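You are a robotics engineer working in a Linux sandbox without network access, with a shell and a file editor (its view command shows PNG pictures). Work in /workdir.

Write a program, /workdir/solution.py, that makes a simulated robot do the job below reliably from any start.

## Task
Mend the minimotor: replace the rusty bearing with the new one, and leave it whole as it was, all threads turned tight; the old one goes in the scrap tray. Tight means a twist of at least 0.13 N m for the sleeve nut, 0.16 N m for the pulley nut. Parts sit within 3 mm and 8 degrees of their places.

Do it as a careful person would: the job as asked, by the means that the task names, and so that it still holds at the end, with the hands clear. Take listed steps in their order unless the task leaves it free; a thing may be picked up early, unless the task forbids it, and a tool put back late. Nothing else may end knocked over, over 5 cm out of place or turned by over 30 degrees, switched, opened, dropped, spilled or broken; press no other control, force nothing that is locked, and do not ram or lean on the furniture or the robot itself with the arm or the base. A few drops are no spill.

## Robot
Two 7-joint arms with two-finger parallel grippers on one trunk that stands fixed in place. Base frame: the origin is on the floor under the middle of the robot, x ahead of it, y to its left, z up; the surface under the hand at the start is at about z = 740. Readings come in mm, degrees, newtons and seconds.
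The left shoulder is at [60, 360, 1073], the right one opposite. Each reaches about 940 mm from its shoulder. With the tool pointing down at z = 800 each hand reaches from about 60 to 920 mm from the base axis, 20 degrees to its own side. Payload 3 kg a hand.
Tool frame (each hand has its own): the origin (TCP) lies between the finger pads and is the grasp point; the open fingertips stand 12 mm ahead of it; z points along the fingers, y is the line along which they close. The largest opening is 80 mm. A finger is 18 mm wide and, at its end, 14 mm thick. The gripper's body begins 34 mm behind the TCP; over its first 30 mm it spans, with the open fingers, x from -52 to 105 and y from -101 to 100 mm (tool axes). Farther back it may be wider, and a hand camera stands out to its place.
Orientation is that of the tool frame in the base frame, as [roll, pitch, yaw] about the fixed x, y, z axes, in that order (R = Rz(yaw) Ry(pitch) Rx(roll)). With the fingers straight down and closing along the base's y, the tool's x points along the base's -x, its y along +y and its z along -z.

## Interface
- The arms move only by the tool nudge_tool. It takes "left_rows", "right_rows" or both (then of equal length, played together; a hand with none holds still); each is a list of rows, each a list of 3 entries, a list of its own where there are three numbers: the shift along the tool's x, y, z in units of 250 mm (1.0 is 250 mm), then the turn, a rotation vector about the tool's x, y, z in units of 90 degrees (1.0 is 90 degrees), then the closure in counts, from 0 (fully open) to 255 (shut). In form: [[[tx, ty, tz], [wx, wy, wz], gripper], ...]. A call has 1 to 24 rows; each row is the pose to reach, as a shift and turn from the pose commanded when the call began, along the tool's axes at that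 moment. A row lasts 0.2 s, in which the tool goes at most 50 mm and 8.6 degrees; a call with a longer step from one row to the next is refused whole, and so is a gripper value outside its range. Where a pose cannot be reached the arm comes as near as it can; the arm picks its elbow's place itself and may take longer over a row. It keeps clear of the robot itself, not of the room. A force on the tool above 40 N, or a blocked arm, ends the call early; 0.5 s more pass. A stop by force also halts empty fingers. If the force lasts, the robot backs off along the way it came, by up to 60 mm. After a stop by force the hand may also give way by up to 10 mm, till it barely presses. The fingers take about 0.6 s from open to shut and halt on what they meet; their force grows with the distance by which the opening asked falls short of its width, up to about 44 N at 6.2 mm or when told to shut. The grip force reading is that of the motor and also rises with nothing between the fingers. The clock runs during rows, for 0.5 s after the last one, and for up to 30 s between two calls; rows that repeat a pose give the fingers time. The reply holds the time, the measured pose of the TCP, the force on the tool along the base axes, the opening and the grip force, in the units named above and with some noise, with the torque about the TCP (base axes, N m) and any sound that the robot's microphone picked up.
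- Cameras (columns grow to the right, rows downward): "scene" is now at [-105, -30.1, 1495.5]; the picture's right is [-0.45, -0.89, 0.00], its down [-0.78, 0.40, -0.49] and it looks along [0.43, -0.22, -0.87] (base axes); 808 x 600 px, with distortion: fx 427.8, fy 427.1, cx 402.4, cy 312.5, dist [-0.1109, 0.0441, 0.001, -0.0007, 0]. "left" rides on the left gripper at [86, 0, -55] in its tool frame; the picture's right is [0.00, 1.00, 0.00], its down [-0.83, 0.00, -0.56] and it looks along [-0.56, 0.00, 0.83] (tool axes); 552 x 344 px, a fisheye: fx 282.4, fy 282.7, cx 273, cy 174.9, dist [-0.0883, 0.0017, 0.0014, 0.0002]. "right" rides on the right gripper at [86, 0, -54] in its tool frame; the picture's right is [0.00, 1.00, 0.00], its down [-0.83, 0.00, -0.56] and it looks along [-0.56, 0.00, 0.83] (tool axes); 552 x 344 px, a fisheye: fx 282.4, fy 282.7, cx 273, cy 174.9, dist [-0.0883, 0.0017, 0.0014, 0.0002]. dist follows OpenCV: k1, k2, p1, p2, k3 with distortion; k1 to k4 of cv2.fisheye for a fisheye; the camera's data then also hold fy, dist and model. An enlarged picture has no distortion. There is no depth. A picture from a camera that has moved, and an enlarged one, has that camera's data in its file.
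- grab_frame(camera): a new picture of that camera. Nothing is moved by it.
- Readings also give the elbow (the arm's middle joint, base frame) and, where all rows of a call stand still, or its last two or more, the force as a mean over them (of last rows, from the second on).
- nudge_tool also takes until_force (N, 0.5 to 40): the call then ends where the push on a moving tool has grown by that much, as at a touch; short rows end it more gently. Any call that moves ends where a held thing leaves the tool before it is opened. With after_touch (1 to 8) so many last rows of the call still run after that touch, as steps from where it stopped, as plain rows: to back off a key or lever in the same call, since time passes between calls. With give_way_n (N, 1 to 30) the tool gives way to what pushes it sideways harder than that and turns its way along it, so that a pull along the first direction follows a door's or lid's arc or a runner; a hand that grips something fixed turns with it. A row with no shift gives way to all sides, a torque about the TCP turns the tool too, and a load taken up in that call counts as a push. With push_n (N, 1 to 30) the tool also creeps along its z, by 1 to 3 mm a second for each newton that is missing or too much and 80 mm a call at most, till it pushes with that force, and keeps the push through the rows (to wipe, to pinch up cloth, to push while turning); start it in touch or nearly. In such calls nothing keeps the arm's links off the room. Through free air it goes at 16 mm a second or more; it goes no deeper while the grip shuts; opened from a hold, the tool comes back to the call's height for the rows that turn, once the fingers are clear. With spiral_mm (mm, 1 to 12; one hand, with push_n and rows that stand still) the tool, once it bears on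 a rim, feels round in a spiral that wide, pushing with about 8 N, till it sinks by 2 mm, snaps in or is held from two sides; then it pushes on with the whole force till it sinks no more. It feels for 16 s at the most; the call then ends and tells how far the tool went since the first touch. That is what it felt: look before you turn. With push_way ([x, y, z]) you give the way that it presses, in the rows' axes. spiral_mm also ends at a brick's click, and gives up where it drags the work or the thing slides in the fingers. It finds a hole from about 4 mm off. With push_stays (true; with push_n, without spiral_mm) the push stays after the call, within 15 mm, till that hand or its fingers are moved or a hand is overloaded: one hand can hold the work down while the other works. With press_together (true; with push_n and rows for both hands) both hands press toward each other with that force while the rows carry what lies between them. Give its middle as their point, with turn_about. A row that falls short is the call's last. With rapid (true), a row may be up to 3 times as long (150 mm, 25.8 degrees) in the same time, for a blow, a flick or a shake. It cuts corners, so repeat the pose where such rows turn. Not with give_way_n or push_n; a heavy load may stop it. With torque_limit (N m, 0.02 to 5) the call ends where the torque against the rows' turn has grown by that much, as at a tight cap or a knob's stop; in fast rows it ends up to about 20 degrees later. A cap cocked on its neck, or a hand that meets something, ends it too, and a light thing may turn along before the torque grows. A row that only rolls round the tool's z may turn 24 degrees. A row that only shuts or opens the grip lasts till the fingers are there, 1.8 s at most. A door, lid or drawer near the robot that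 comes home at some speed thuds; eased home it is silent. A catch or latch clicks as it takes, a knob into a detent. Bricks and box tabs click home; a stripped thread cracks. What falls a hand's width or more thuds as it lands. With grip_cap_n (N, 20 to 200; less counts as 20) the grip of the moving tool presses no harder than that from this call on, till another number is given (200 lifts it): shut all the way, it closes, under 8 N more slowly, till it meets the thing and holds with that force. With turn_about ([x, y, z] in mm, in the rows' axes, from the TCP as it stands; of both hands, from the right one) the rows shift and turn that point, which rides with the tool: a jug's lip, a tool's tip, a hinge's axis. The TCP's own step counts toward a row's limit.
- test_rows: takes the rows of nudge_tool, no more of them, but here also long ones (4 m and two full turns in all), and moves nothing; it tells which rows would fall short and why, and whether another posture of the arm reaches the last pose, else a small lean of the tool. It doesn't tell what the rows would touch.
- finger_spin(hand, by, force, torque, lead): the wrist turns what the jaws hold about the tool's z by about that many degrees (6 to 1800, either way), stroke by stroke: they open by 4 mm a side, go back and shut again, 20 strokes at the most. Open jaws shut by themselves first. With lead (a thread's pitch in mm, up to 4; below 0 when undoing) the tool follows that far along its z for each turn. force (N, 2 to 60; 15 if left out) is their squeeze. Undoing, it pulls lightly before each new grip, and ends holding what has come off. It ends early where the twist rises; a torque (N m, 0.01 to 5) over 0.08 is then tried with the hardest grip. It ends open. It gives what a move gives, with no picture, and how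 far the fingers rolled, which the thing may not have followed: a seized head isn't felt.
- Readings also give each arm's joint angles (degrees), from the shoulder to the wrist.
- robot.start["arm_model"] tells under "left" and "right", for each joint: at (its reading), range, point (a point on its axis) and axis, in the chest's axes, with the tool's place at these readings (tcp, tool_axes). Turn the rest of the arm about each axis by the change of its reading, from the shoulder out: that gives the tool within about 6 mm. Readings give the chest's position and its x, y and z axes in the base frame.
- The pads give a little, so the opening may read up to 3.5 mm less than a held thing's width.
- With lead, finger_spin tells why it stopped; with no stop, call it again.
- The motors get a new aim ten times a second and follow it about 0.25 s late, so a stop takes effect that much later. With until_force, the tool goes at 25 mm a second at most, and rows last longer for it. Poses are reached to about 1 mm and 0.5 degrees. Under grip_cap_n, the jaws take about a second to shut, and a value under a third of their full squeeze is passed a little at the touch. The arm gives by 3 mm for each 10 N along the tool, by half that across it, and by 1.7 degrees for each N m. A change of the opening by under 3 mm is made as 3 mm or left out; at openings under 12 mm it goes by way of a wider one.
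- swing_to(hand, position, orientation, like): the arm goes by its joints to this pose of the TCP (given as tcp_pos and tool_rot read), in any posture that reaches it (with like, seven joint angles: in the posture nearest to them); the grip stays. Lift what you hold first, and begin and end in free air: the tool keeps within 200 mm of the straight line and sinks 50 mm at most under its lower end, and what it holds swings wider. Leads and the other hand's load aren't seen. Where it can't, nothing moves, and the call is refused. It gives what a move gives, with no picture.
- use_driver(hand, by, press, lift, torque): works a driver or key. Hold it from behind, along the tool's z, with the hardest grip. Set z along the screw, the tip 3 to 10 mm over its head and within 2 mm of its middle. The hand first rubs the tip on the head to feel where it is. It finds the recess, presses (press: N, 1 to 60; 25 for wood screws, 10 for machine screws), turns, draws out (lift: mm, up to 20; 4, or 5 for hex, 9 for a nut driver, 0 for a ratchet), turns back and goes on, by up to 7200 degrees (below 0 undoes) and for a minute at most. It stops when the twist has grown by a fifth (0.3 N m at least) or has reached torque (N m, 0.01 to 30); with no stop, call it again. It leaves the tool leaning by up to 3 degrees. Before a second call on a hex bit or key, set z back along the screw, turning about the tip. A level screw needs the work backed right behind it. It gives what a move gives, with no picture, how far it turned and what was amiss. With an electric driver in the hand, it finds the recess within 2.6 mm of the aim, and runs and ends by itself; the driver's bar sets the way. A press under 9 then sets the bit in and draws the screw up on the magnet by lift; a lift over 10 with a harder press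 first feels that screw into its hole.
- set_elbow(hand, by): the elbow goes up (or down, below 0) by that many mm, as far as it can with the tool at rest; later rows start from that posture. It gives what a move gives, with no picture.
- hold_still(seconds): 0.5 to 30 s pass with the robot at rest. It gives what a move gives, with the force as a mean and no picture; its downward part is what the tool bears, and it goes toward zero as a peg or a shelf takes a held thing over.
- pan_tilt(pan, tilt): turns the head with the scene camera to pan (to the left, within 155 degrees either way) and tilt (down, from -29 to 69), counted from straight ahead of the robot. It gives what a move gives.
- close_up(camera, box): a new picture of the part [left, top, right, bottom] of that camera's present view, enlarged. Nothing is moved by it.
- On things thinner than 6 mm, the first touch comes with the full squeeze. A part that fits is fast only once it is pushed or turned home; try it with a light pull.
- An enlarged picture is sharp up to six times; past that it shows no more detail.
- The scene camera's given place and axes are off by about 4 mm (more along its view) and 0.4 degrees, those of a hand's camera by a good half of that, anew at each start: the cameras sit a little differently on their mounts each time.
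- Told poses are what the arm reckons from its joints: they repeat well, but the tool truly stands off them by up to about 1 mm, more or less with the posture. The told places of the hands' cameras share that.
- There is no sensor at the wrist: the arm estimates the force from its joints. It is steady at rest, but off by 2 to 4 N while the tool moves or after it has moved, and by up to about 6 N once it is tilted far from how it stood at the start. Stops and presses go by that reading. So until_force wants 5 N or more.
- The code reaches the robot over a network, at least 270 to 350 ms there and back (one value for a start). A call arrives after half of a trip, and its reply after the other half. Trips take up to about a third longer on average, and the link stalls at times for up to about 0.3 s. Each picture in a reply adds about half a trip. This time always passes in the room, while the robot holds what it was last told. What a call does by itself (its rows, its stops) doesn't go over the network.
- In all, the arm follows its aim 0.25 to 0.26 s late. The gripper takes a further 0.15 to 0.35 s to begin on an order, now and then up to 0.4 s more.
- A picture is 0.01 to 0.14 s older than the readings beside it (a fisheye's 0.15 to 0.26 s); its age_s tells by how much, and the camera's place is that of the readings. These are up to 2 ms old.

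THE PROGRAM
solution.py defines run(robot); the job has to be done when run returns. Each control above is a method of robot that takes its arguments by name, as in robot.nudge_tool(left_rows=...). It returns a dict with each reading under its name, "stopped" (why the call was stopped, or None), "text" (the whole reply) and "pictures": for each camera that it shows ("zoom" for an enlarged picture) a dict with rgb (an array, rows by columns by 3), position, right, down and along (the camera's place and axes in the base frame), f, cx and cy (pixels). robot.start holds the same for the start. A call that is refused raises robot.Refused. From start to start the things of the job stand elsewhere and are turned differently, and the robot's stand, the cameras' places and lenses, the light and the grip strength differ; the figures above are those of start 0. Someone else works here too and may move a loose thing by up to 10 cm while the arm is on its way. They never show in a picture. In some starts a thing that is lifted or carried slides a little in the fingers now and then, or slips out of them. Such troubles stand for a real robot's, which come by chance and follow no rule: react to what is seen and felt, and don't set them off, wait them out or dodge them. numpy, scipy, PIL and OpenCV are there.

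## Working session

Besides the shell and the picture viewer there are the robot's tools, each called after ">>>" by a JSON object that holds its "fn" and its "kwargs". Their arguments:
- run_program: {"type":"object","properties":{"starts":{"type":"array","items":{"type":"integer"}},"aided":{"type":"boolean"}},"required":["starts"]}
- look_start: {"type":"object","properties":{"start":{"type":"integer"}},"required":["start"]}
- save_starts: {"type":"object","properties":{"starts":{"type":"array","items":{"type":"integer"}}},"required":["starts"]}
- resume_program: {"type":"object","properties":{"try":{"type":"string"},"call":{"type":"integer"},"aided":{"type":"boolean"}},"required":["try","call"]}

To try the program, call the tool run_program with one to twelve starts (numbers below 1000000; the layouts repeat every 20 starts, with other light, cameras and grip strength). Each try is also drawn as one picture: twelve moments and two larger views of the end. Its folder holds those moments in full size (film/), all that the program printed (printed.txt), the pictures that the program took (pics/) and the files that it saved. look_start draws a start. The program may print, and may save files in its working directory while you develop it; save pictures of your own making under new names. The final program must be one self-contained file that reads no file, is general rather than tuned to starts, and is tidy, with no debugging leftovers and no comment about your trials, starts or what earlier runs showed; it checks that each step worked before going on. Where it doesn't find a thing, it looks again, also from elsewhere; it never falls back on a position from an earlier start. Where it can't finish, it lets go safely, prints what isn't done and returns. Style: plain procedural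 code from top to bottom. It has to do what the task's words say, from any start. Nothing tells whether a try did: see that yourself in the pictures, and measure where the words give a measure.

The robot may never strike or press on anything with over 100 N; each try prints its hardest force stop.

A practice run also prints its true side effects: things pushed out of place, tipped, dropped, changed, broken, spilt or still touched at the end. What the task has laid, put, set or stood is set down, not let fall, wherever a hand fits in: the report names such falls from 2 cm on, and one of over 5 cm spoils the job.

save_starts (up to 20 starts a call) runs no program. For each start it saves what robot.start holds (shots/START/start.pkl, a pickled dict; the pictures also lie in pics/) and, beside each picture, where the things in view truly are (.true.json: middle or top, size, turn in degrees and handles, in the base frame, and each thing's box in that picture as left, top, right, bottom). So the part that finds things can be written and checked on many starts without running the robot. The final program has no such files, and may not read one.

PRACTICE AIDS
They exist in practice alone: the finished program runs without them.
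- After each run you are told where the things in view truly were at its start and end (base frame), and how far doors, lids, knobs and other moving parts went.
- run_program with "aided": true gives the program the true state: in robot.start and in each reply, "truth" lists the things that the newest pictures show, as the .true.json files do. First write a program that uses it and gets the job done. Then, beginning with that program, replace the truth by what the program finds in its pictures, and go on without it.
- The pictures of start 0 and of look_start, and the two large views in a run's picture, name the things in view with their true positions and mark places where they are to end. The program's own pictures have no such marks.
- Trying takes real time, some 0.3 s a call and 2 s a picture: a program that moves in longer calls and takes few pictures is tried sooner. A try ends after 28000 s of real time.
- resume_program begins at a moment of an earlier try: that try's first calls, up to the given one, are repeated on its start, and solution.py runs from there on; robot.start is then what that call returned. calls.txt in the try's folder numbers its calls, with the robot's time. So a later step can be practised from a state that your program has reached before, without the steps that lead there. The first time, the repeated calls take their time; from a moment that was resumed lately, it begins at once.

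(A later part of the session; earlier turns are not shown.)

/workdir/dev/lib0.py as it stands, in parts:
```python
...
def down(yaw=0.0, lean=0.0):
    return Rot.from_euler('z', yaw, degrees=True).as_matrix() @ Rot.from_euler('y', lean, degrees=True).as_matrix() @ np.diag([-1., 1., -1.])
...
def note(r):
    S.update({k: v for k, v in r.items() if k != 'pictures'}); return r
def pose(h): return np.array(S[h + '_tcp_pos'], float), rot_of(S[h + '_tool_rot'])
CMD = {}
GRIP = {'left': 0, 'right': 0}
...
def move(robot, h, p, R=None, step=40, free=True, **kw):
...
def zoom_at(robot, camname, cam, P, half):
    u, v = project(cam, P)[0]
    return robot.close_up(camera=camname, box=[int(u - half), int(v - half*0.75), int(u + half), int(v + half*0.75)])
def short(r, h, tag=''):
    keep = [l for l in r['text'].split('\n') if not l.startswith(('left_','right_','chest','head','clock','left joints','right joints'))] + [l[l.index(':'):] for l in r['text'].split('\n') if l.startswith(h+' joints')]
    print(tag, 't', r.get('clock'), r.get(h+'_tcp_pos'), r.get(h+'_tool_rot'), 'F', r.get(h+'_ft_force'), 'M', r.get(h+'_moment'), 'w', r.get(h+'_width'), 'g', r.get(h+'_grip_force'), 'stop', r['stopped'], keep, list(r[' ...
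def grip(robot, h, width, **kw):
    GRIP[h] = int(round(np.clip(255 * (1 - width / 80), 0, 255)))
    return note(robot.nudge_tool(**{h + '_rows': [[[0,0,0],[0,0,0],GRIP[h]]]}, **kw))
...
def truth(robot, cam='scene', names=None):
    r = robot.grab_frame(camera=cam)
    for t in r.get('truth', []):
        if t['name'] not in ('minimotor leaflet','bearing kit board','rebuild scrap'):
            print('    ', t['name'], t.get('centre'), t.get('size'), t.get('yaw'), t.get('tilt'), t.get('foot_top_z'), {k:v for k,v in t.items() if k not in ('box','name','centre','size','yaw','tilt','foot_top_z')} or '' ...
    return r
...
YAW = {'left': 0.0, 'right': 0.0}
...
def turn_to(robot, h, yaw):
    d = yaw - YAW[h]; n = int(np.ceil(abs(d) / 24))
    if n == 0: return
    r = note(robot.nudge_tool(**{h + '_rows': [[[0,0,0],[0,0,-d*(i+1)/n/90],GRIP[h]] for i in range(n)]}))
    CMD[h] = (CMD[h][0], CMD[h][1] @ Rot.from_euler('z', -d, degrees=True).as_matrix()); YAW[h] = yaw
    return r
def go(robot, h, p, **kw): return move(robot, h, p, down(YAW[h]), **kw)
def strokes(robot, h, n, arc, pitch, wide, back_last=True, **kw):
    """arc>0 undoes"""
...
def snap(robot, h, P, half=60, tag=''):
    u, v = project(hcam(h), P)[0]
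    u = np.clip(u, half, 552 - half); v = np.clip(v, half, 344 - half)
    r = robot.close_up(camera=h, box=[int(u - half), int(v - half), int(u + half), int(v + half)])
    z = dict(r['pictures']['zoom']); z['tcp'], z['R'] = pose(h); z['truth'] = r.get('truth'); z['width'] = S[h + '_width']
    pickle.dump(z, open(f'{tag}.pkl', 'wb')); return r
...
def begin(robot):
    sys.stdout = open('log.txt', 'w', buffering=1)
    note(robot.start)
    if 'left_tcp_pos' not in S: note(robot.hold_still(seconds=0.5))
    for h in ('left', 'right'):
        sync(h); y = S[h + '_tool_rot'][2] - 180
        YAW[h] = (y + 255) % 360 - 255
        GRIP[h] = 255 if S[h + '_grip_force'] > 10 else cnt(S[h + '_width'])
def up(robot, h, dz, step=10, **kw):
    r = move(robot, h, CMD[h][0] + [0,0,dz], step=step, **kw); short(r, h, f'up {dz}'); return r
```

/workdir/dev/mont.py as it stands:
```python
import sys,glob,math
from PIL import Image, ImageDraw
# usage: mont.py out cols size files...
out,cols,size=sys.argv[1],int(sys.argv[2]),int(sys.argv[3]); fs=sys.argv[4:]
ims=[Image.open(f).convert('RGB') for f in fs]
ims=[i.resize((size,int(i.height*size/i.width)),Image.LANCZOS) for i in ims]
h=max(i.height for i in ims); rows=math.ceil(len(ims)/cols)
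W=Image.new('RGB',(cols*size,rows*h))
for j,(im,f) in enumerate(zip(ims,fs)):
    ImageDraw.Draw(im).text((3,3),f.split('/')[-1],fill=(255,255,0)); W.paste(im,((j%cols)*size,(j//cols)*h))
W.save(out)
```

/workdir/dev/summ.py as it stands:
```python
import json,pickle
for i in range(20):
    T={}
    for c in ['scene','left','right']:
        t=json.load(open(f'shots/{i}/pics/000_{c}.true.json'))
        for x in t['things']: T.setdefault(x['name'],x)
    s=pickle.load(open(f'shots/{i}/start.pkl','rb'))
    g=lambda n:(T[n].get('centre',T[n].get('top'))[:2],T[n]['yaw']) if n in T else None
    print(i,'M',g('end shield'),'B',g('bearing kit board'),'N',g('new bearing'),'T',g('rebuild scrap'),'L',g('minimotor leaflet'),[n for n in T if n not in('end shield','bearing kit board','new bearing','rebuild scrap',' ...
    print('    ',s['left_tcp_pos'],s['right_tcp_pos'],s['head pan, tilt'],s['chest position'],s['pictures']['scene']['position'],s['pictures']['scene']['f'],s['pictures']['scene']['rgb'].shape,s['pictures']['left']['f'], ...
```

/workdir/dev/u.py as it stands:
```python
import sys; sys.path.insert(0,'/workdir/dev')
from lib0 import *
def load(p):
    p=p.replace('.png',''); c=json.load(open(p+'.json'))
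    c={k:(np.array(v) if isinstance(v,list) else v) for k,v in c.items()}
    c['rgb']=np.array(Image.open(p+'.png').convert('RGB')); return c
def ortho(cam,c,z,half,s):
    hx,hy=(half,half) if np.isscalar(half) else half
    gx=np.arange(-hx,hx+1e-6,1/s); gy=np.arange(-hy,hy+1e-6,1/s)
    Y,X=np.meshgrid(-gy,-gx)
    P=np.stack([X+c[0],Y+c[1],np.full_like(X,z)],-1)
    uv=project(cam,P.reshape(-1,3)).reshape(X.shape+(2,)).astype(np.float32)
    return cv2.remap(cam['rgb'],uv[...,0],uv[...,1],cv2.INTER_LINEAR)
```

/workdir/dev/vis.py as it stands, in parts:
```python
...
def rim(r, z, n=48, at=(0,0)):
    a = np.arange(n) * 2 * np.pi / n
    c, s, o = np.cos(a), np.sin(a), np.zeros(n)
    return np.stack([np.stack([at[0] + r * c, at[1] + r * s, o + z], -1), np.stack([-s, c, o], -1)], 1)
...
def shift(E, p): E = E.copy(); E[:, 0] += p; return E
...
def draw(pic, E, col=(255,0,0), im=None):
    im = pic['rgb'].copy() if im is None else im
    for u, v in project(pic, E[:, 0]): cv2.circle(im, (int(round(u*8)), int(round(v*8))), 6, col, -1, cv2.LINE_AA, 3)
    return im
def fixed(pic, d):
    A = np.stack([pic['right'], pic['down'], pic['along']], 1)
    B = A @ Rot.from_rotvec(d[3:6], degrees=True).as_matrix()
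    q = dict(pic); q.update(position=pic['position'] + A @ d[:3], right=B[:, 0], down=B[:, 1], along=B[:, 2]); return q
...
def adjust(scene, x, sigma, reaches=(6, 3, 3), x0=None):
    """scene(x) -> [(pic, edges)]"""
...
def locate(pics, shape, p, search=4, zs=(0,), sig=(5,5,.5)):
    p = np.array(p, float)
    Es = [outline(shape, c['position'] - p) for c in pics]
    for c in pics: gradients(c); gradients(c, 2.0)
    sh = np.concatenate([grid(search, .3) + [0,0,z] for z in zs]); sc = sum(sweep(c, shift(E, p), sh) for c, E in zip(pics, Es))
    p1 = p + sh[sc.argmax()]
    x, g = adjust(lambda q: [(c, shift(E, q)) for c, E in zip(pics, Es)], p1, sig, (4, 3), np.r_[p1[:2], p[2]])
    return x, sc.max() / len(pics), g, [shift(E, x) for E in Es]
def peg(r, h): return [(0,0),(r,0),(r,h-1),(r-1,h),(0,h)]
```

View /workdir/runs/013_start0/film.png

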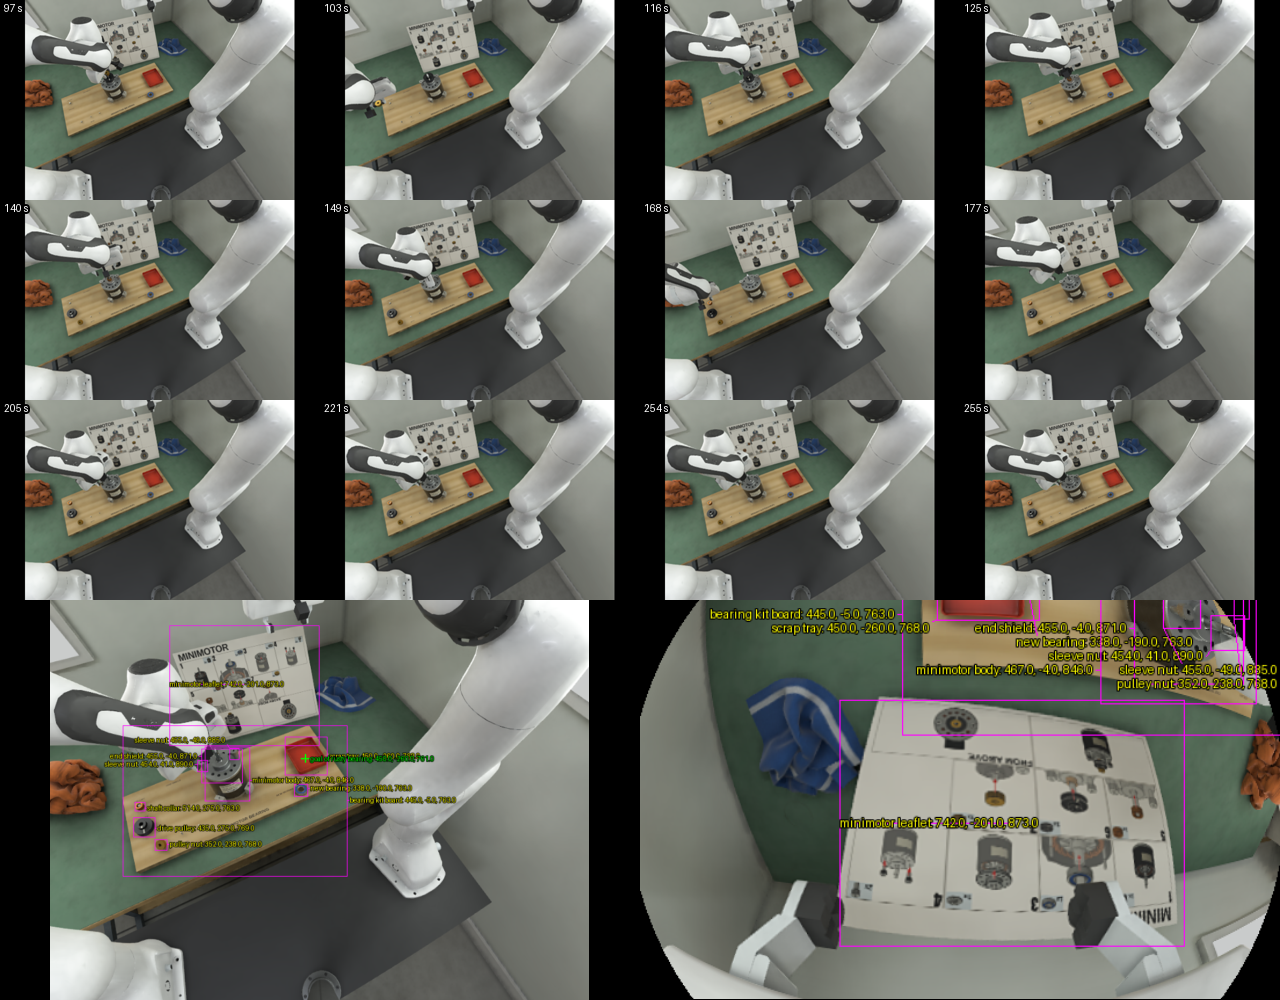

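```bash
cd /workdir && cat dev/lib0.py > solution.py && cat >> solution.py <<'EOF'

def run(robot):
    begin(robot); h='left'
    M = np.array([453.5,-4.3,0]); at = lambda x,y,z: M + [x,y,z]
    YAW[h] = -150
    go(robot,h,at(0,45,909.5))
    for i in range(8):
        strokes(robot,h,2,120,0.8,29); truth(robot,h,['sleeve'])
        short(grip(robot,h,0),h)
        r = up(robot,h,4,step=2,until_force=5); truth(robot,h,['sleeve'])
        if not r['stopped'] and r[h+'_ft_force'][2] > -3.5: 
            r = up(robot,h,3,step=2,until_force=5); truth(robot,h,['sleeve'])
            if not r['stopped']: break
        short(grip(robot,h,29),h)
        go(robot,h,at(0,45,909.5+0.53*(i+1)))
    up(robot,h,40,step=5,until_force=6); turn_to(robot,h,-90)
    snap(robot,h,at(0,45,885),80,'stud')
    up(robot,h,20); turn_to(robot,h,0)
    snap(robot,h,pose(h)[0]-[0,0,20],80,'held_sleeve'); truth(robot,h,['sleeve'])
    go(robot,h,at(-92,130,975)); go(robot,h,at(-92,130,815)); snap(robot,h,pose(h)[0]-[0,0,30],80,'held_sleeve_peg')
EOF
```

```text
(no output)
```

>>> {"fn": "resume_program", "kwargs": {"try": "013_start0", "call": 127, "aided": true}}

```text
start 0: the program ran to its end; ended at 282 s after 18 calls; force stops 0; side effects: rebuild nut0 is still touched; picture: runs/014_start0/film.png
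truly, at the start (base frame, mm): end shield middle [455.0, -5.0, 871.0], turned -90.0 degrees; drive pulley middle [455.0, -5.0, 911.0], turned -90.0 degrees; new bearing middle [338.0, -190.0, 763.0], turned 171.0 degrees; sleeve nut middle [455.0, 40.0, 885.0], turned -90.0 degrees; sleeve nut middle [455.0, -50.0, 885.0], turned -90.0 degrees; pulley nut middle [455.0, -5.0, 931.0], turned -90.0 degrees; rebuild scrap top [450.0, -260.0, 761.0], turned -90.0 degrees; minimotor leaflet middle [742.0, -201.0, 873.0], turned -96.0 degrees; minimotor body middle [467.0, -5.0, 846.0], turned -90.0 degrees; scrap tray middle [450.0, -260.0, 768.0], turned -90.0 degrees; bearing kit board middle [445.0, -5.0, 763.0], turned -90.0 degrees
truly, at the end (base frame, mm): end shield middle [455.0, -4.0, 871.0], turned -90.0 degrees; shaft collar middle [514.0, 275.0, 763.0], turned -2.0 degrees; drive pulley middle [435.0, 275.0, 769.0], turned -90.0 degrees; new bearing middle [338.0, -190.0, 763.0], turned 171.0 degrees; sleeve nut middle [361.0, 126.0, 795.0], turned -46.0 degrees; sleeve nut middle [455.0, -49.0, 885.0], turned -89.0 degrees; pulley nut middle [352.0, 238.0, 768.0], turned 70.0 degrees; rebuild scrap top [450.0, -260.0, 761.0], turned -90.0 degrees; minimotor body middle [467.0, -4.0, 846.0], turned -90.0 degrees; bearing kit board middle [445.0, -5.0, 763.0], turned -90.0 degrees; minimotor leaflet middle [742.0, -201.0, 873.0], turned -96.0 degrees; scrap tray middle [450.0, -260.0, 768.0], turned -90.0 degrees
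```

```bash
cd /workdir && cat runs/014_start0/log.txt | cut -c1-300; ls runs/014_start0/pics | tail; tail -20 runs/014_start0/calls.txt; python3 dev/mont.py view/a.png 3 500 $(ls runs/014_start0/pics/*zoom.png | tail -3)
```

```text
strokes t 262.9 [453.4, 41.0, 909.9] [179.8, -0.3, 29.9] F [1.8, -0.8, 2.5] M [0.01, 0.06, 0.05] w 28.6 g 0.1 stop None ['stops so far: 1, the hardest at 40 N', ': [100.0, -230.0]'] []
     sleeve nut [454.0, 41.0, 890.0] [20.0, 20.0, 32.0] 165.0 0 [874.0, 906.0] 
     sleeve nut [455.0, -49.0, 885.0] [20.0, 20.0, 32.0] -89.0 0 [869.0, 901.0] 
 t 264.8 [453.5, 41.1, 910.0] [179.8, -0.3, 30.5] F [0.8, -0.8, 1.8] M [-0.12, -0.07, 0.01] w 18.6 g 43.8 stop None ['stops so far: 1, the hardest at 40 N', ': [100.0, -230.0]'] []
up 4 t 266.3 [453.4, 41.1, 913.4] [179.8, -0.3, 30.5] F [1.2, -0.2, 1.3] M [-0.15, 0.03, -0.04] w 18.6 g 43.7 stop None ['stops so far: 1, the hardest at 40 N', ': [100.0, -230.0]'] []
     sleeve nut [454.0, 41.0, 893.0] [20.0, 20.0, 32.0] 165.0 0 [877.0, 909.0] 
     sleeve nut [455.0, -49.0, 885.0] [20.0, 20.0, 32.0] -89.0 0 [869.0, 901.0] 
up 3 t 268.1 [453.6, 41.0, 916.7] [179.8, -0.3, 30.5] F [0.9, -0.1, 0.1] M [0.01, 0.04, -0.14] w 18.6 g 44.2 stop None ['stops so far: 1, the hardest at 40 N', ': [100.0, -230.0]'] []
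     sleeve nut [454.0, 41.0, 896.0] [20.0, 20.0, 32.0] 165.0 0 [880.0, 913.0] 
     sleeve nut [455.0, -49.0, 885.0] [20.0, 20.0, 32.0] -89.0 0 [869.0, 901.0] 
up 40 t 271.3 [453.9, 40.8, 956.8] [179.8, -0.3, 30.5] F [0.0, 0.5, 1.8] M [-0.08, 0.02, 0.02] w 18.6 g 44.1 stop None ['stops so far: 1, the hardest at 40 N', ': [100.0, -220.0]'] []
up 20 t 274.8 [453.8, 40.8, 976.5] [179.8, -0.1, 90.5] F [0.3, 1.0, 2.5] M [-0.15, 0.03, -0.04] w 18.6 g 43.6 stop None ['stops so far: 1, the hardest at 40 N', ': [150.0, -160.0]'] []
     sleeve nut [454.0, 41.0, 956.0] [20.0, 20.0, 32.0] -46.0 1 [940.0, 972.0] 
     sleeve nut [455.0, -49.0, 885.0] [20.0, 20.0, 32.0] -89.0 0 [869.0, 901.0] 
171_left.json
171_left.png
174_zoom.json
174_zoom.png
177_zoom.json
177_zoom.png
178_left.json
178_left.png
181_zoom.json
181_zoom.png
126 246.4 s grab_frame
127 254.5 s nudge_tool
128 255.6 s nudge_tool
129 262.9 s nudge_tool
130 263.2 s grab_frame
131 264.8 s nudge_tool
132 266.3 s nudge_tool
133 266.6 s grab_frame
134 268.1 s nudge_tool
135 268.5 s grab_frame
136 271.3 s nudge_tool
137 272.9 s nudge_tool
138 273.2 s close_up
139 274.8 s nudge_tool
140 276.4 s nudge_tool
141 276.8 s close_up
142 277.4 s grab_frame
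143 279.2 s nudge_tool
144 281.0 s nudge_tool
145 281.4 s close_up
```

View /workdir/view/a.png

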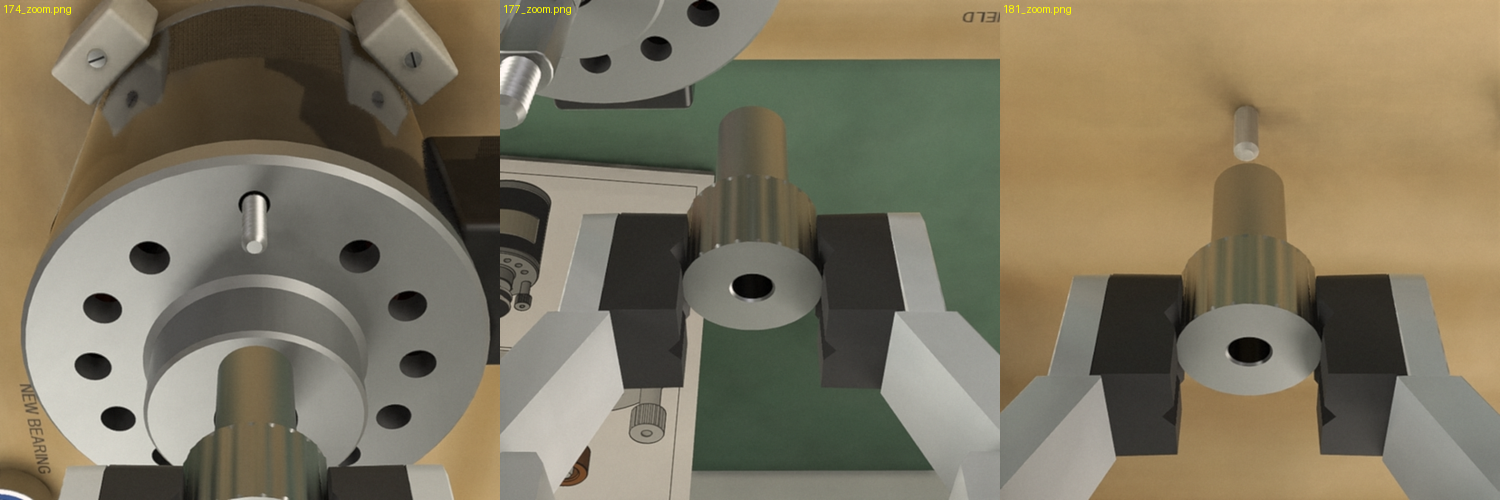

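```bash
cd /workdir && cat > /tmp/t.py <<'EOF'
import sys; sys.path.insert(0,'/workdir/dev')
from vis import *
np.set_printoptions(precision=2, suppress=True, linewidth=200)
cal=pickle.load(open('dev/cal0.pkl','rb')); print(cal)
L=lambda n: fixed(pickle.load(open(f'runs/014_start0/{n}.pkl','rb')),cal)
a,b,c=L('stud'),L('held_sleeve'),L('held_sleeve_peg')
M=np.r_[cal[6:8],0]
ims=[]
def fitshape(pic,mk,q,p,sig):
    E0=None
    def scene(x):
        return [(pic, shift(mk(x[3:]),x[:3]))]
    x,g=adjust(scene,np.r_[p,q],sig,(8,6,4,3)); return x,g,scene(x)[0][1]
# sleeve
for pic in (b,c):
    p=pic['tcp']+[0,0,-4]
    x,sc,g,E=locate([pic],[(3,-32),(6,-32),(6,-16),(9.77,-16),(9.77,0),(3,0)],p,3,(-2,-1,0,1,2),(5,5,5)); print(x-pic['tcp'],sc,g)
    im=draw(pic,E[0])
    if pic is c:
        x,sc,g,E=locate([pic],peg(2.2,12),M+[-92,130,757],5); print(x-M,x-pic['tcp'],sc,g); im=draw(pic,E[0],im=im)
    ims.append(im)
x,sc,g,E=locate([a],[(0,0),(2.5,0),(2.5,11),(1.5,12),(0,12)],M+[0,45,869],3); print(x-M,sc,g)
im=draw(a,E[0])
for r,z in ((53,869),(55,867),(22.5,887),(24,885.5),(3.3,869)):
    im=draw(a,shift(rim(r,z,100),M+[0,45*(r<4),0]),(0,255,0),im)
ims.append(im)
Image.fromarray(np.hstack(ims)).save('view/a.png')
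EOF
python3 /tmp/t.py
```

```text
[  0.48   0.53  -5.95  -0.17  -0.11  -0.11 453.5   -4.75  -0.77   0.1 ]
[-1.07  0.3  -5.36] 0.5018897517684957 0.35507246376811596
[-1.24  0.43 -4.92] 0.5472867450552126 0.41304347826086957
[-92.55 130.07 757.01] [ -0.55  -0.28 -58.19] 0.38100669339427706 0.5342465753424658
[ -0.52  43.53 869.  ] 0.41182605089249313 0.4305555555555556
```

View /workdir/view/a.png

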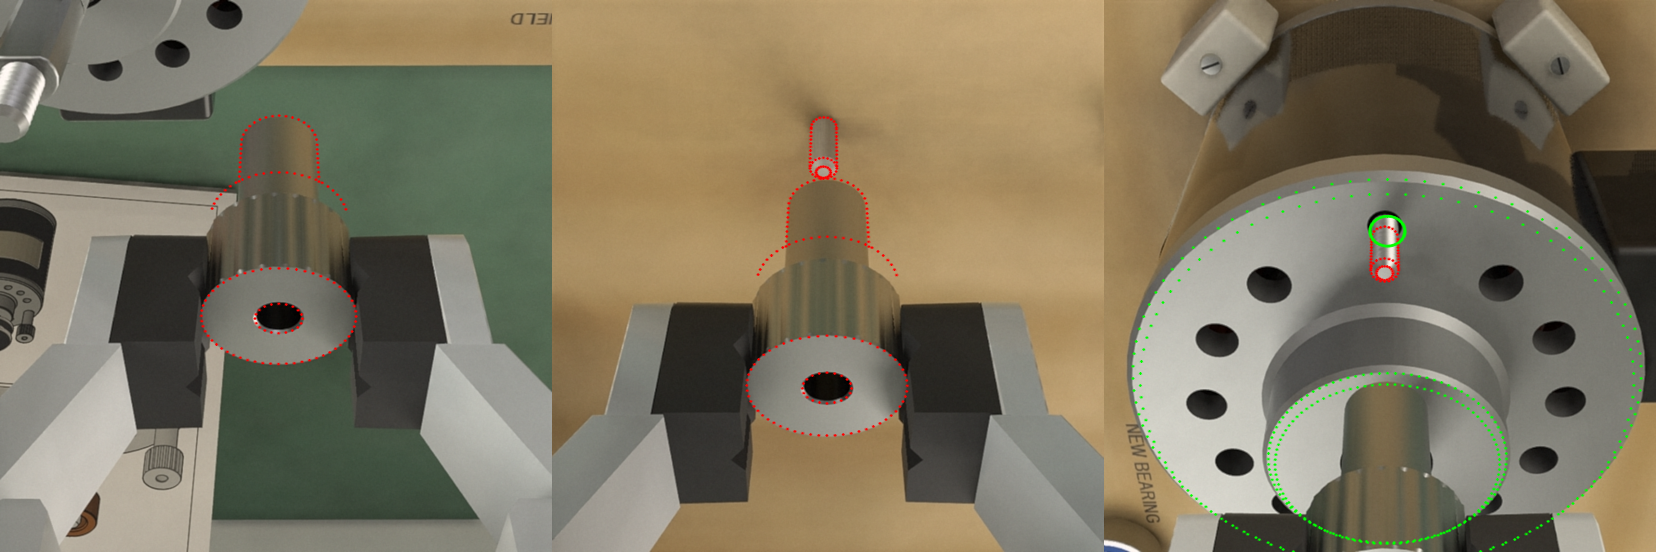

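```bash
cd /workdir
cat > dev/ik.py <<'EOF'
import sys; sys.path.insert(0,'/workdir/dev')
from u import *
from scipy.optimize import least_squares
st=pickle.load(open('/workdir/shots/0/start.pkl','rb')); AM=st['arm_model']; CH=np.array(st['chest position'])
def fk(h,q):
    m=AM[h]; R=np.eye(3); t=np.zeros(3); pts=[]
    for j,a in zip(m['joints'],q):
        ax=np.array(j['axis']); p=np.array(j['point'])
        pts.append(R@p+t+CH)
        r=Rot.from_rotvec(ax/np.linalg.norm(ax)*(a-j['at']),degrees=True).as_matrix()
        t=t+R@(p-r@p); R=R@r
    return R@np.array(m['tcp'])+t+CH, R@np.array(m['tool_axes']).T, pts
def ik(h,p,R,q0=None):
    m=AM[h]; lo=np.array([j['range'][0] for j in m['joints']])+4; hi=np.array([j['range'][1] for j in m['joints']])-4
    q0=np.array([j['at'] for j in m['joints']]) if q0 is None else q0
    def f(q):
        a,B,_=fk(h,q); return np.r_[a-p,5*Rot.from_matrix(R.T@B).as_rotvec(degrees=True),0.01*q[2],0.002*q[4]]
    r=least_squares(f,np.clip(q0,lo+1e-3,hi-1e-3),bounds=(lo,hi),max_nfev=60); return r.x,np.linalg.norm(r.fun[:6])
if __name__=='__main__':
    print(json.dumps(AM['left'])); print(json.dumps(AM['right']))
    print(fk('left',st['left_joint angles'])[:2]); print(down(0,40))
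EOF
python3 dev/ik.py; python3 dev/summ.py | grep -v '^ ' | cut -c1-220
```

```text
{"at": [20.29, -11.53, 6.19, 118.23, 1.25, 73.31, 25.94], "range": [[-164.0, 164.0], [-99.0, 99.0], [-164.0, 164.0], [6.0, 174.0], [-164.0, 164.0], [-33.0, 179.0], [-209.0, 119.0]], "point": [[60.0, 360.0, 0.0], [60.0, 360.0, 0.0], [0.8, 381.9, 309.6], [73.1, 345.7, 326.0], [424.2, 172.6, 294.2], [424.2, 172.6, 294.2], [503.2, 134.1, 187.1]], "axis": [[0.0, 0.0, -1.0], [0.3467, 0.938, 0.0], [0.1874, -0.0693, -0.9798], [0.4437, 0.8959, 0.0215], [-0.8608, 0.4194, 0.2885], [0.4382, 0.8989, 0.0006], [0.0009, -0.0011, 1.0]], "slides": [false, false, false, false, false, false, false], "tcp": [503.1, 134.2, 87.1], "tool_axes": [[-1.0, 0.0008, 0.0009], [0.0008, 1.0, 0.0011], [-0.0009, 0.0011, -1.0]]}
{"at": [3.95, -4.03, 3.2, 115.58, 0.25, 68.4, 7.07], "range": [[-164.0, 164.0], [-99.0, 99.0], [-164.0, 164.0], [6.0, 174.0], [-164.0, 164.0], [-33.0, 179.0], [-209.0, 119.0]], "point": [[60.0, -360.0, 0.0], [60.0, -360.0, 0.0], [37.8, -361.5, 315.2], [119.5, -351.3, 321.0], [504.0, -303.3, 256.6], [504.0, -303.3, 256.6], [591.4, -292.5, 149.7]], "axis": [[0.0, 0.0, 1.0], [-0.0689, 0.9976, 0.0], [-0.0702, -0.0048, 0.9975], [-0.1244, 0.9922, -0.0039], [0.923, 0.1142, -0.3674], [-0.1227, 0.9924, 0.0002], [0.0006, 0.0003, -1.0]], "slides": [false, false, false, false, false, false, false], "tcp": [591.4, -292.5, 49.7], "tool_axes": [[-1.0, 0.0004, -0.0006], [0.0004, 1.0, 0.0003], [0.0006, 0.0003, -1.0]]}
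0 M ([455.0, -5.0], -90.0) B ([445.0, -5.0], -90.0) N ([338.0, -190.0], 171.0) T ([450.0, -260.0], -90.0) L ([742.0, -201.0], -96.0) []
1 M ([505.0, 45.0], -90.0) B None N ([430.0, -131.0], 150.0) T ([538.0, -117.0], -175.0) L ([799.0, -124.0], -85.0) []
2 M ([505.0, -5.0], -90.0) B None N ([416.0, -241.0], 54.0) T ([526.0, -187.0], -178.0) L ([765.0, -208.0], -91.0) []
3 M ([455.0, 95.0], -90.0) B None N ([331.0, -99.0], 125.0) T ([448.0, -103.0], -1.0) L ([749.0, -3.0], -82.0) []
4 M ([455.0, 195.0], -90.0) B None N ([498.0, 68.0], -71.0) T ([450.0, -60.0], -90.0) L None []
5 M ([555.0, 95.0], -90.0) B None N ([444.0, -114.0], -145.0) T ([563.0, -103.0], -179.0) L None []
6 M ([555.0, 145.0], -90.0) B None N ([564.0, 16.0], -102.0) T ([444.0, -21.0], -33.0) L None []
7 M ([455.0, 145.0], -90.0) B ([445.0, 145.0], -90.0) N ([430.0, -5.0], 45.0) T ([450.0, -110.0], -90.0) L ([743.0, 28.0], -97.0) []
8 M ([455.0, -5.0], -90.0) B ([445.0, -5.0], -90.0) N ([335.0, -152.0], 48.0) T ([509.0, -148.0], 21.0) L ([753.0, -177.0], -89.0) []
9 M ([505.0, 195.0], -90.0) B None N ([411.0, 71.0], 95.0) T ([500.0, -60.0], -90.0) L None []
10 M ([455.0, 195.0], -90.0) B ([445.0, 195.0], -90.0) N ([473.0, 41.0], 45.0) T ([450.0, -60.0], -90.0) L ([763.0, 98.0], -101.0) []
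11 M ([455.0, 95.0], -90.0) B None N ([490.0, -10.0], -172.0) T ([404.0, -118.0], 121.0) L ([722.0, -2.0], -90.0) []
12 M ([455.0, 45.0], -90.0) B ([445.0, 45.0], -90.0) N ([501.0, -59.0], -12.0) T ([450.0, -210.0], -90.0) L ([758.0, -30.0], -84.0) []
13 M ([455.0, 195.0], -90.0) B ([445.0, 195.0], -90.0) N ([528.0, 94.0], -155.0) T ([450.0, -60.0], -90.0) L ([751.0, 8.0], -97.0) []
14 M ([455.0, 95.0], -90.0) B None N ([332.0, 28.0], -90.0) T ([370.0, -131.0], 24.0) L ([735.0, -84.0], -90.0) []
15 M ([455.0, 45.0], -90.0) B None N ([441.0, -111.0], 141.0) T ([450.0, -210.0], -90.0) L ([730.0, -145.0], -85.0) []
16 M ([455.0, 95.0], -90.0) B None N ([469.0, -20.0], -136.0) T ([450.0, -160.0], -90.0) L ([717.0, -24.0], -87.0) []
17 M ([455.0, 95.0], -90.0) B None N ([364.0, -48.0], -64.0) T ([450.0, -160.0], -90.0) L None []
18 M ([505.0, -5.0], -90.0) B None N ([504.0, -167.0], -168.0) T ([500.0, -260.0], -90.0) L None []
19 M ([455.0, -5.0], -90.0) B ([445.0, -5.0], -90.0) N ([335.0, -192.0], 120.0) T ([476.0, -144.0], -179.0) L ([703.0, -164.0], -91.0) []Traceback (most recent call last):
  File "/workdir/dev/ik.py", line 21, in <module>
    print(fk('left',st['left_joint angles'])[:2]); print(down(0,40))
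          ~~^^^^^^^^^^^^^^^^^^^^^^^^^^^^^^^^
  File "/workdir/dev/ik.py", line 7, in fk
    for j,a in zip(m['joints'],q):
                   ~^^^^^^^^^^
KeyError: 'joints'
```

```bash
cd /workdir && cat > dev/ik.py <<'EOF'
import sys; sys.path.insert(0,'/workdir/dev')
from u import *
from scipy.optimize import least_squares
st=pickle.load(open('/workdir/shots/0/start.pkl','rb')); AM=st['arm_model']; CH=np.array(st['chest position'])
def fk(h,q):
    m=AM[h]; R=np.eye(3); t=np.zeros(3); pts=[]
    rs=Rot.from_rotvec(np.array(m['axis'])*(np.array(q)-m['at'])[:,None],degrees=True).as_matrix()
    for r,p in zip(rs,np.array(m['point'])):
        pts.append(R@p+t+CH)
        t=t+R@(p-r@p); R=R@r
    return R@np.array(m['tcp'])+t+CH, R@np.array(m['tool_axes']).T, pts
def ik(h,p,R,q0=None):
    m=AM[h]; lo,hi=np.array(m['range']).T+np.array([[4],[-4]])
    q0=np.array(m['at']) if q0 is None else q0
    def f(q):
        a,B,_=fk(h,q); return np.r_[a-p,5*Rot.from_matrix(R.T@B).as_rotvec(degrees=True),0.01*q[2],0.002*q[4]]
    r=least_squares(f,np.clip(q0,lo+1e-3,hi-1e-3),bounds=(lo,hi),max_nfev=40); return r.x,np.linalg.norm(r.fun[:6])
def tilted(yaw,t):
    return down(yaw,0)@Rot.from_euler('y',t,degrees=True).as_matrix()
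if __name__=='__main__':
    np.set_printoptions(precision=0, suppress=True, linewidth=200)
    print(np.round(tilted(0,42),2), np.round(down(0,42),2))
    for h,ps,yaws in (('left',[(455,-5,885),(555,195,885),(455,195,885),(555,-5,885),(485,160,790),(585,360,790)],range(-240,91,30)),('right',[(455,-5,870),(555,195,870),(455,195,870),(555,-5,870),(330,-200,772),(330,100,772),(560,-250,772),(600,100,772)],range(-90,241,30))):
        for p in ps:
            out=[]
            for yaw in yaws:
                q0=np.array(AM[h]['at']); az=np.degrees(np.arctan2(p[1]-AM[h]['point'][0][1],p[0]-60))
                q0[6]=(yaw-az) if h=='left' else -(yaw-az); q0[0]=-az if h=='left' else az
                q,e=ik(h,np.array(p,float),tilted(yaw,42),q0); m=AM[h]; lo,hi=np.array(m['range']).T
                out.append('%d:%s'%(yaw,'x' if e>1 else '%d(j%d)'%(min(np.minimum(q-lo,hi-q)),np.minimum(q-lo,hi-q).argmin()+1)))
            print(h,p,' '.join(out))
EOF
python3 dev/ik.py
```

```text
[[-1.  0. -1.]
 [ 0.  1.  0.]
 [ 1.  0. -1.]] [[-1.  0. -1.]
 [ 0.  1.  0.]
 [ 1.  0. -1.]]
left (455, -5, 885) -240:4(j6) -210:25(j5) -180:38(j4) -150:44(j4) -120:57(j4) -90:67(j2) -60:62(j2) -30:61(j2) 0:66(j2) 30:59(j4) 60:46(j4) 90:38(j4)
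left (555, 195, 885) -240:10(j7) -210:x -180:34(j5) -150:35(j4) -120:43(j4) -90:56(j4) -60:68(j2) -30:64(j2) 0:64(j2) 30:66(j4) 60:53(j4) 90:41(j4)
left (455, 195, 885) -240:4(j7) -210:x -180:21(j4) -150:20(j4) -120:28(j4) -90:39(j4) -60:49(j4) -30:55(j4) 0:53(j4) 30:45(j4) 60:34(j4) 90:23(j4)
left (555, -5, 885) -240:16(j6) -210:9(j6) -180:51(j4) -150:57(j4) -120:65(j2) -90:56(j2) -60:47(j2) -30:44(j2) 0:50(j2) 30:60(j2) 60:64(j4) 90:53(j4)
left (485, 160, 790) -240:x -210:x -180:25(j5) -150:34(j4) -120:40(j4) -90:51(j4) -60:60(j4) -30:61(j2) 0:62(j2) 30:54(j4) 60:43(j4) 90:35(j4)
left (585, 360, 790) -240:5(j6) -210:x -180:x -150:37(j5) -120:43(j4) -90:52(j4) -60:61(j2) -30:55(j2) 0:53(j2) 30:55(j2) 60:61(j2) 90:52(j4)
right (455, -5, 870) -90:38(j4) -60:45(j4) -30:58(j4) 0:65(j2) 30:61(j2) 60:61(j2) 90:67(j2) 120:55(j4) 150:43(j4) 180:37(j4) 210:x 240:4(j6)
right (555, 195, 870) -90:41(j7) -60:51(j7) -30:36(j2) 0:x 30:x 60:x 90:x 120:28(j2) 150:49(j2) 180:57(j2) 210:41(j6) 240:15(j7)
right (455, 195, 870) -90:51(j7) -60:56(j7) -30:54(j2) 0:39(j2) 30:x 60:x 90:x 120:46(j2) 150:58(j2) 180:65(j2) 210:46(j6) 240:14(j6)
right (555, -5, 870) -90:53(j4) -60:64(j4) -30:59(j2) 0:50(j2) 30:44(j2) 60:47(j2) 90:56(j2) 120:65(j2) 150:56(j4) 180:51(j4) 210:6(j6) 240:14(j6)
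right (330, -200, 772) -90:13(j4) -60:18(j4) -30:25(j4) 0:31(j4) 30:33(j4) 60:31(j4) 90:25(j4) 120:18(j4) 150:13(j4) 180:9(j4) 210:x 240:x
right (330, 100, 772) -90:37(j5) -60:46(j4) -30:55(j4) 0:57(j2) 30:52(j2) 60:50(j2) 90:52(j2) 120:58(j2) 150:55(j4) 180:46(j4) 210:35(j5) 240:x
right (560, -250, 772) -90:47(j4) -60:57(j4) -30:57(j2) 0:53(j2) 30:54(j2) 60:58(j2) 90:55(j4) 120:45(j4) 150:41(j4) 180:x 210:x 240:14(j6)
right (600, 100, 772) -90:50(j2) -60:44(j2) -30:30(j2) 0:x 30:x 60:x 90:x 120:35(j2) 150:46(j2) 180:50(j2) 210:12(j6) 240:16(j6)
```

```bash
cd /workdir && cat dev/lib0.py > solution.py && cat >> solution.py <<'EOF'

def settle(robot,h,n=2):
    return note(robot.nudge_tool(**{h + '_rows': [[[0,0,0],[0,0,0],GRIP[h]]]*n}))
def run(robot):
    begin(robot); h='left'
    M = np.array([453.5,-4.3,0]); at = lambda x,y,z: M + [x,y,z]
    YAW[h] = 0
    p = pose(h)[0] + [0.65,-0.7,0]
    go(robot,h,[p[0],p[1],810]); up(robot,h,-18,step=3,until_force=6)
    short(grip(robot,h,32),h); up(robot,h,25); settle(robot,h); snap(robot,h,at(-92,130,775),70,'sleeve_parked'); truth(robot,h,['sleeve'])
    go(robot,h,at(-92,130,960)); go(robot,h,at(0,-45,960)); turn_to(robot,h,-150); grip(robot,h,29)
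    go(robot,h,at(0,-45,915)); up(robot,h,-10.5,step=3,until_force=8)
    for i in range(10):
        strokes(robot,h,2,120,0.8,29); truth(robot,h,['sleeve']) if i>6 else 0
    short(grip(robot,h,0),h); up(robot,h,6,step=2,until_force=5); up(robot,h,55,step=5,until_force=6)
    turn_to(robot,h,0); settle(robot,h)
    snap(robot,h,pose(h)[0]-[0,0,20],80,'held_sleeve'); truth(robot,h,['sleeve'])
    go(robot,h,at(-92,182,975)); go(robot,h,at(-92,182,815)); settle(robot,h); snap(robot,h,pose(h)[0]-[0,0,30],80,'held_sleeve_peg'); truth(robot,h,['sleeve'])
    up(robot,h,-23,step=3,until_force=6)
    short(grip(robot,h,32),h); up(robot,h,25); settle(robot,h); snap(robot,h,at(-92,182,775),70,'sleeve_parked2'); truth(robot,h,['sleeve'])
    go(robot,h,at(-92,182,975)); grip(robot,h,60)
    R = down(45,42)
    move(robot,h,at(0,0,975),R); move(robot,h,at(0,0,945),R); settle(robot,h); snap(robot,h,at(0,0,880),100,'shield_above')
    move(robot,h,at(0,0,905),R,step=4,until_force=8); settle(robot,h); snap(robot,h,at(0,0,880),100,'shield_above2')
    up(robot,h,-19,step=3,until_force=8); settle(robot,h); snap(robot,h,at(0,0,880),140,'shield_at')
    r = robot.grab_frame(camera='scene'); zoom_at(robot,'scene',r['pictures']['scene'],at(0,0,900),70)
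    short(grip(robot,h,0),h)
    up(robot,h,6,step=2,until_force=12); truth(robot,h,['shield','body','bearing'])
    up(robot,h,10,step=2,until_force=12); truth(robot,h,['shield','body','bearing'])
    up(robot,h,80,step=5,until_force=12); settle(robot,h); snap(robot,h,pose(h)[0]-[0,0,10],150,'held_shield'); truth(robot,h,['shield','body','bearing'])
    move(robot,h,at(30,165,CMD[h][0][2]),R)
    r = truth(robot,'scene'); zoom_at(robot,'scene',r['pictures']['scene'],at(0,0,870),50)
EOF
```

```text
(no output)
```

>>> {"fn": "resume_program", "kwargs": {"try": "014_start0", "call": 144, "aided": true}}

```text
start 0: the program ran to its end; ended at 434 s after 70 calls; force stops 0; side effects: rebuild shield is still touched; picture: runs/015_start0/film.png
truly, at the start (base frame, mm): end shield middle [455.0, -5.0, 871.0], turned -90.0 degrees; drive pulley middle [455.0, -5.0, 911.0], turned -90.0 degrees; new bearing middle [338.0, -190.0, 763.0], turned 171.0 degrees; sleeve nut middle [455.0, 40.0, 885.0], turned -90.0 degrees; sleeve nut middle [455.0, -50.0, 885.0], turned -90.0 degrees; pulley nut middle [455.0, -5.0, 931.0], turned -90.0 degrees; rebuild scrap top [450.0, -260.0, 761.0], turned -90.0 degrees; minimotor leaflet middle [742.0, -201.0, 873.0], turned -96.0 degrees; minimotor body middle [467.0, -5.0, 846.0], turned -90.0 degrees; scrap tray middle [450.0, -260.0, 768.0], turned -90.0 degrees; bearing kit board middle [445.0, -5.0, 763.0], turned -90.0 degrees
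truly, at the end (base frame, mm): end shield middle [484.0, 161.0, 967.0], turned -90.0 degrees; shaft collar middle [514.0, 275.0, 763.0], turned -2.0 degrees; drive pulley middle [435.0, 275.0, 769.0], turned -90.0 degrees; new bearing middle [338.0, -190.0, 763.0], turned 171.0 degrees; sleeve nut middle [362.0, 126.0, 773.0], turned -46.0 degrees; sleeve nut middle [340.0, 186.0, 767.0], turned -111.0 degrees; pulley nut middle [352.0, 238.0, 768.0], turned 69.0 degrees; rusty bearing middle [455.0, -4.0, 871.0], turned -90.0 degrees; rebuild scrap top [450.0, -260.0, 761.0], turned -90.0 degrees; minimotor body middle [467.0, -4.0, 846.0], turned -90.0 degrees; bearing kit board middle [445.0, -5.0, 763.0], turned -90.0 degrees; minimotor leaflet middle [742.0, -201.0, 873.0], turned -96.0 degrees; scrap tray middle [450.0, -260.0, 768.0], turned -90.0 degrees; crumpled work shirt middle [679.0, 482.0, 786.0], its own corners (two of the hem, then the upper outer ends) [[636.0, 383.0, 742.0], [655.0, 415.0, 741.0], [719.0, 385.0, 771.0], [705.0, 386.0, 744.0]], the middle of its top edge [700.0, 540.0, 819.0], 13% lying open
```

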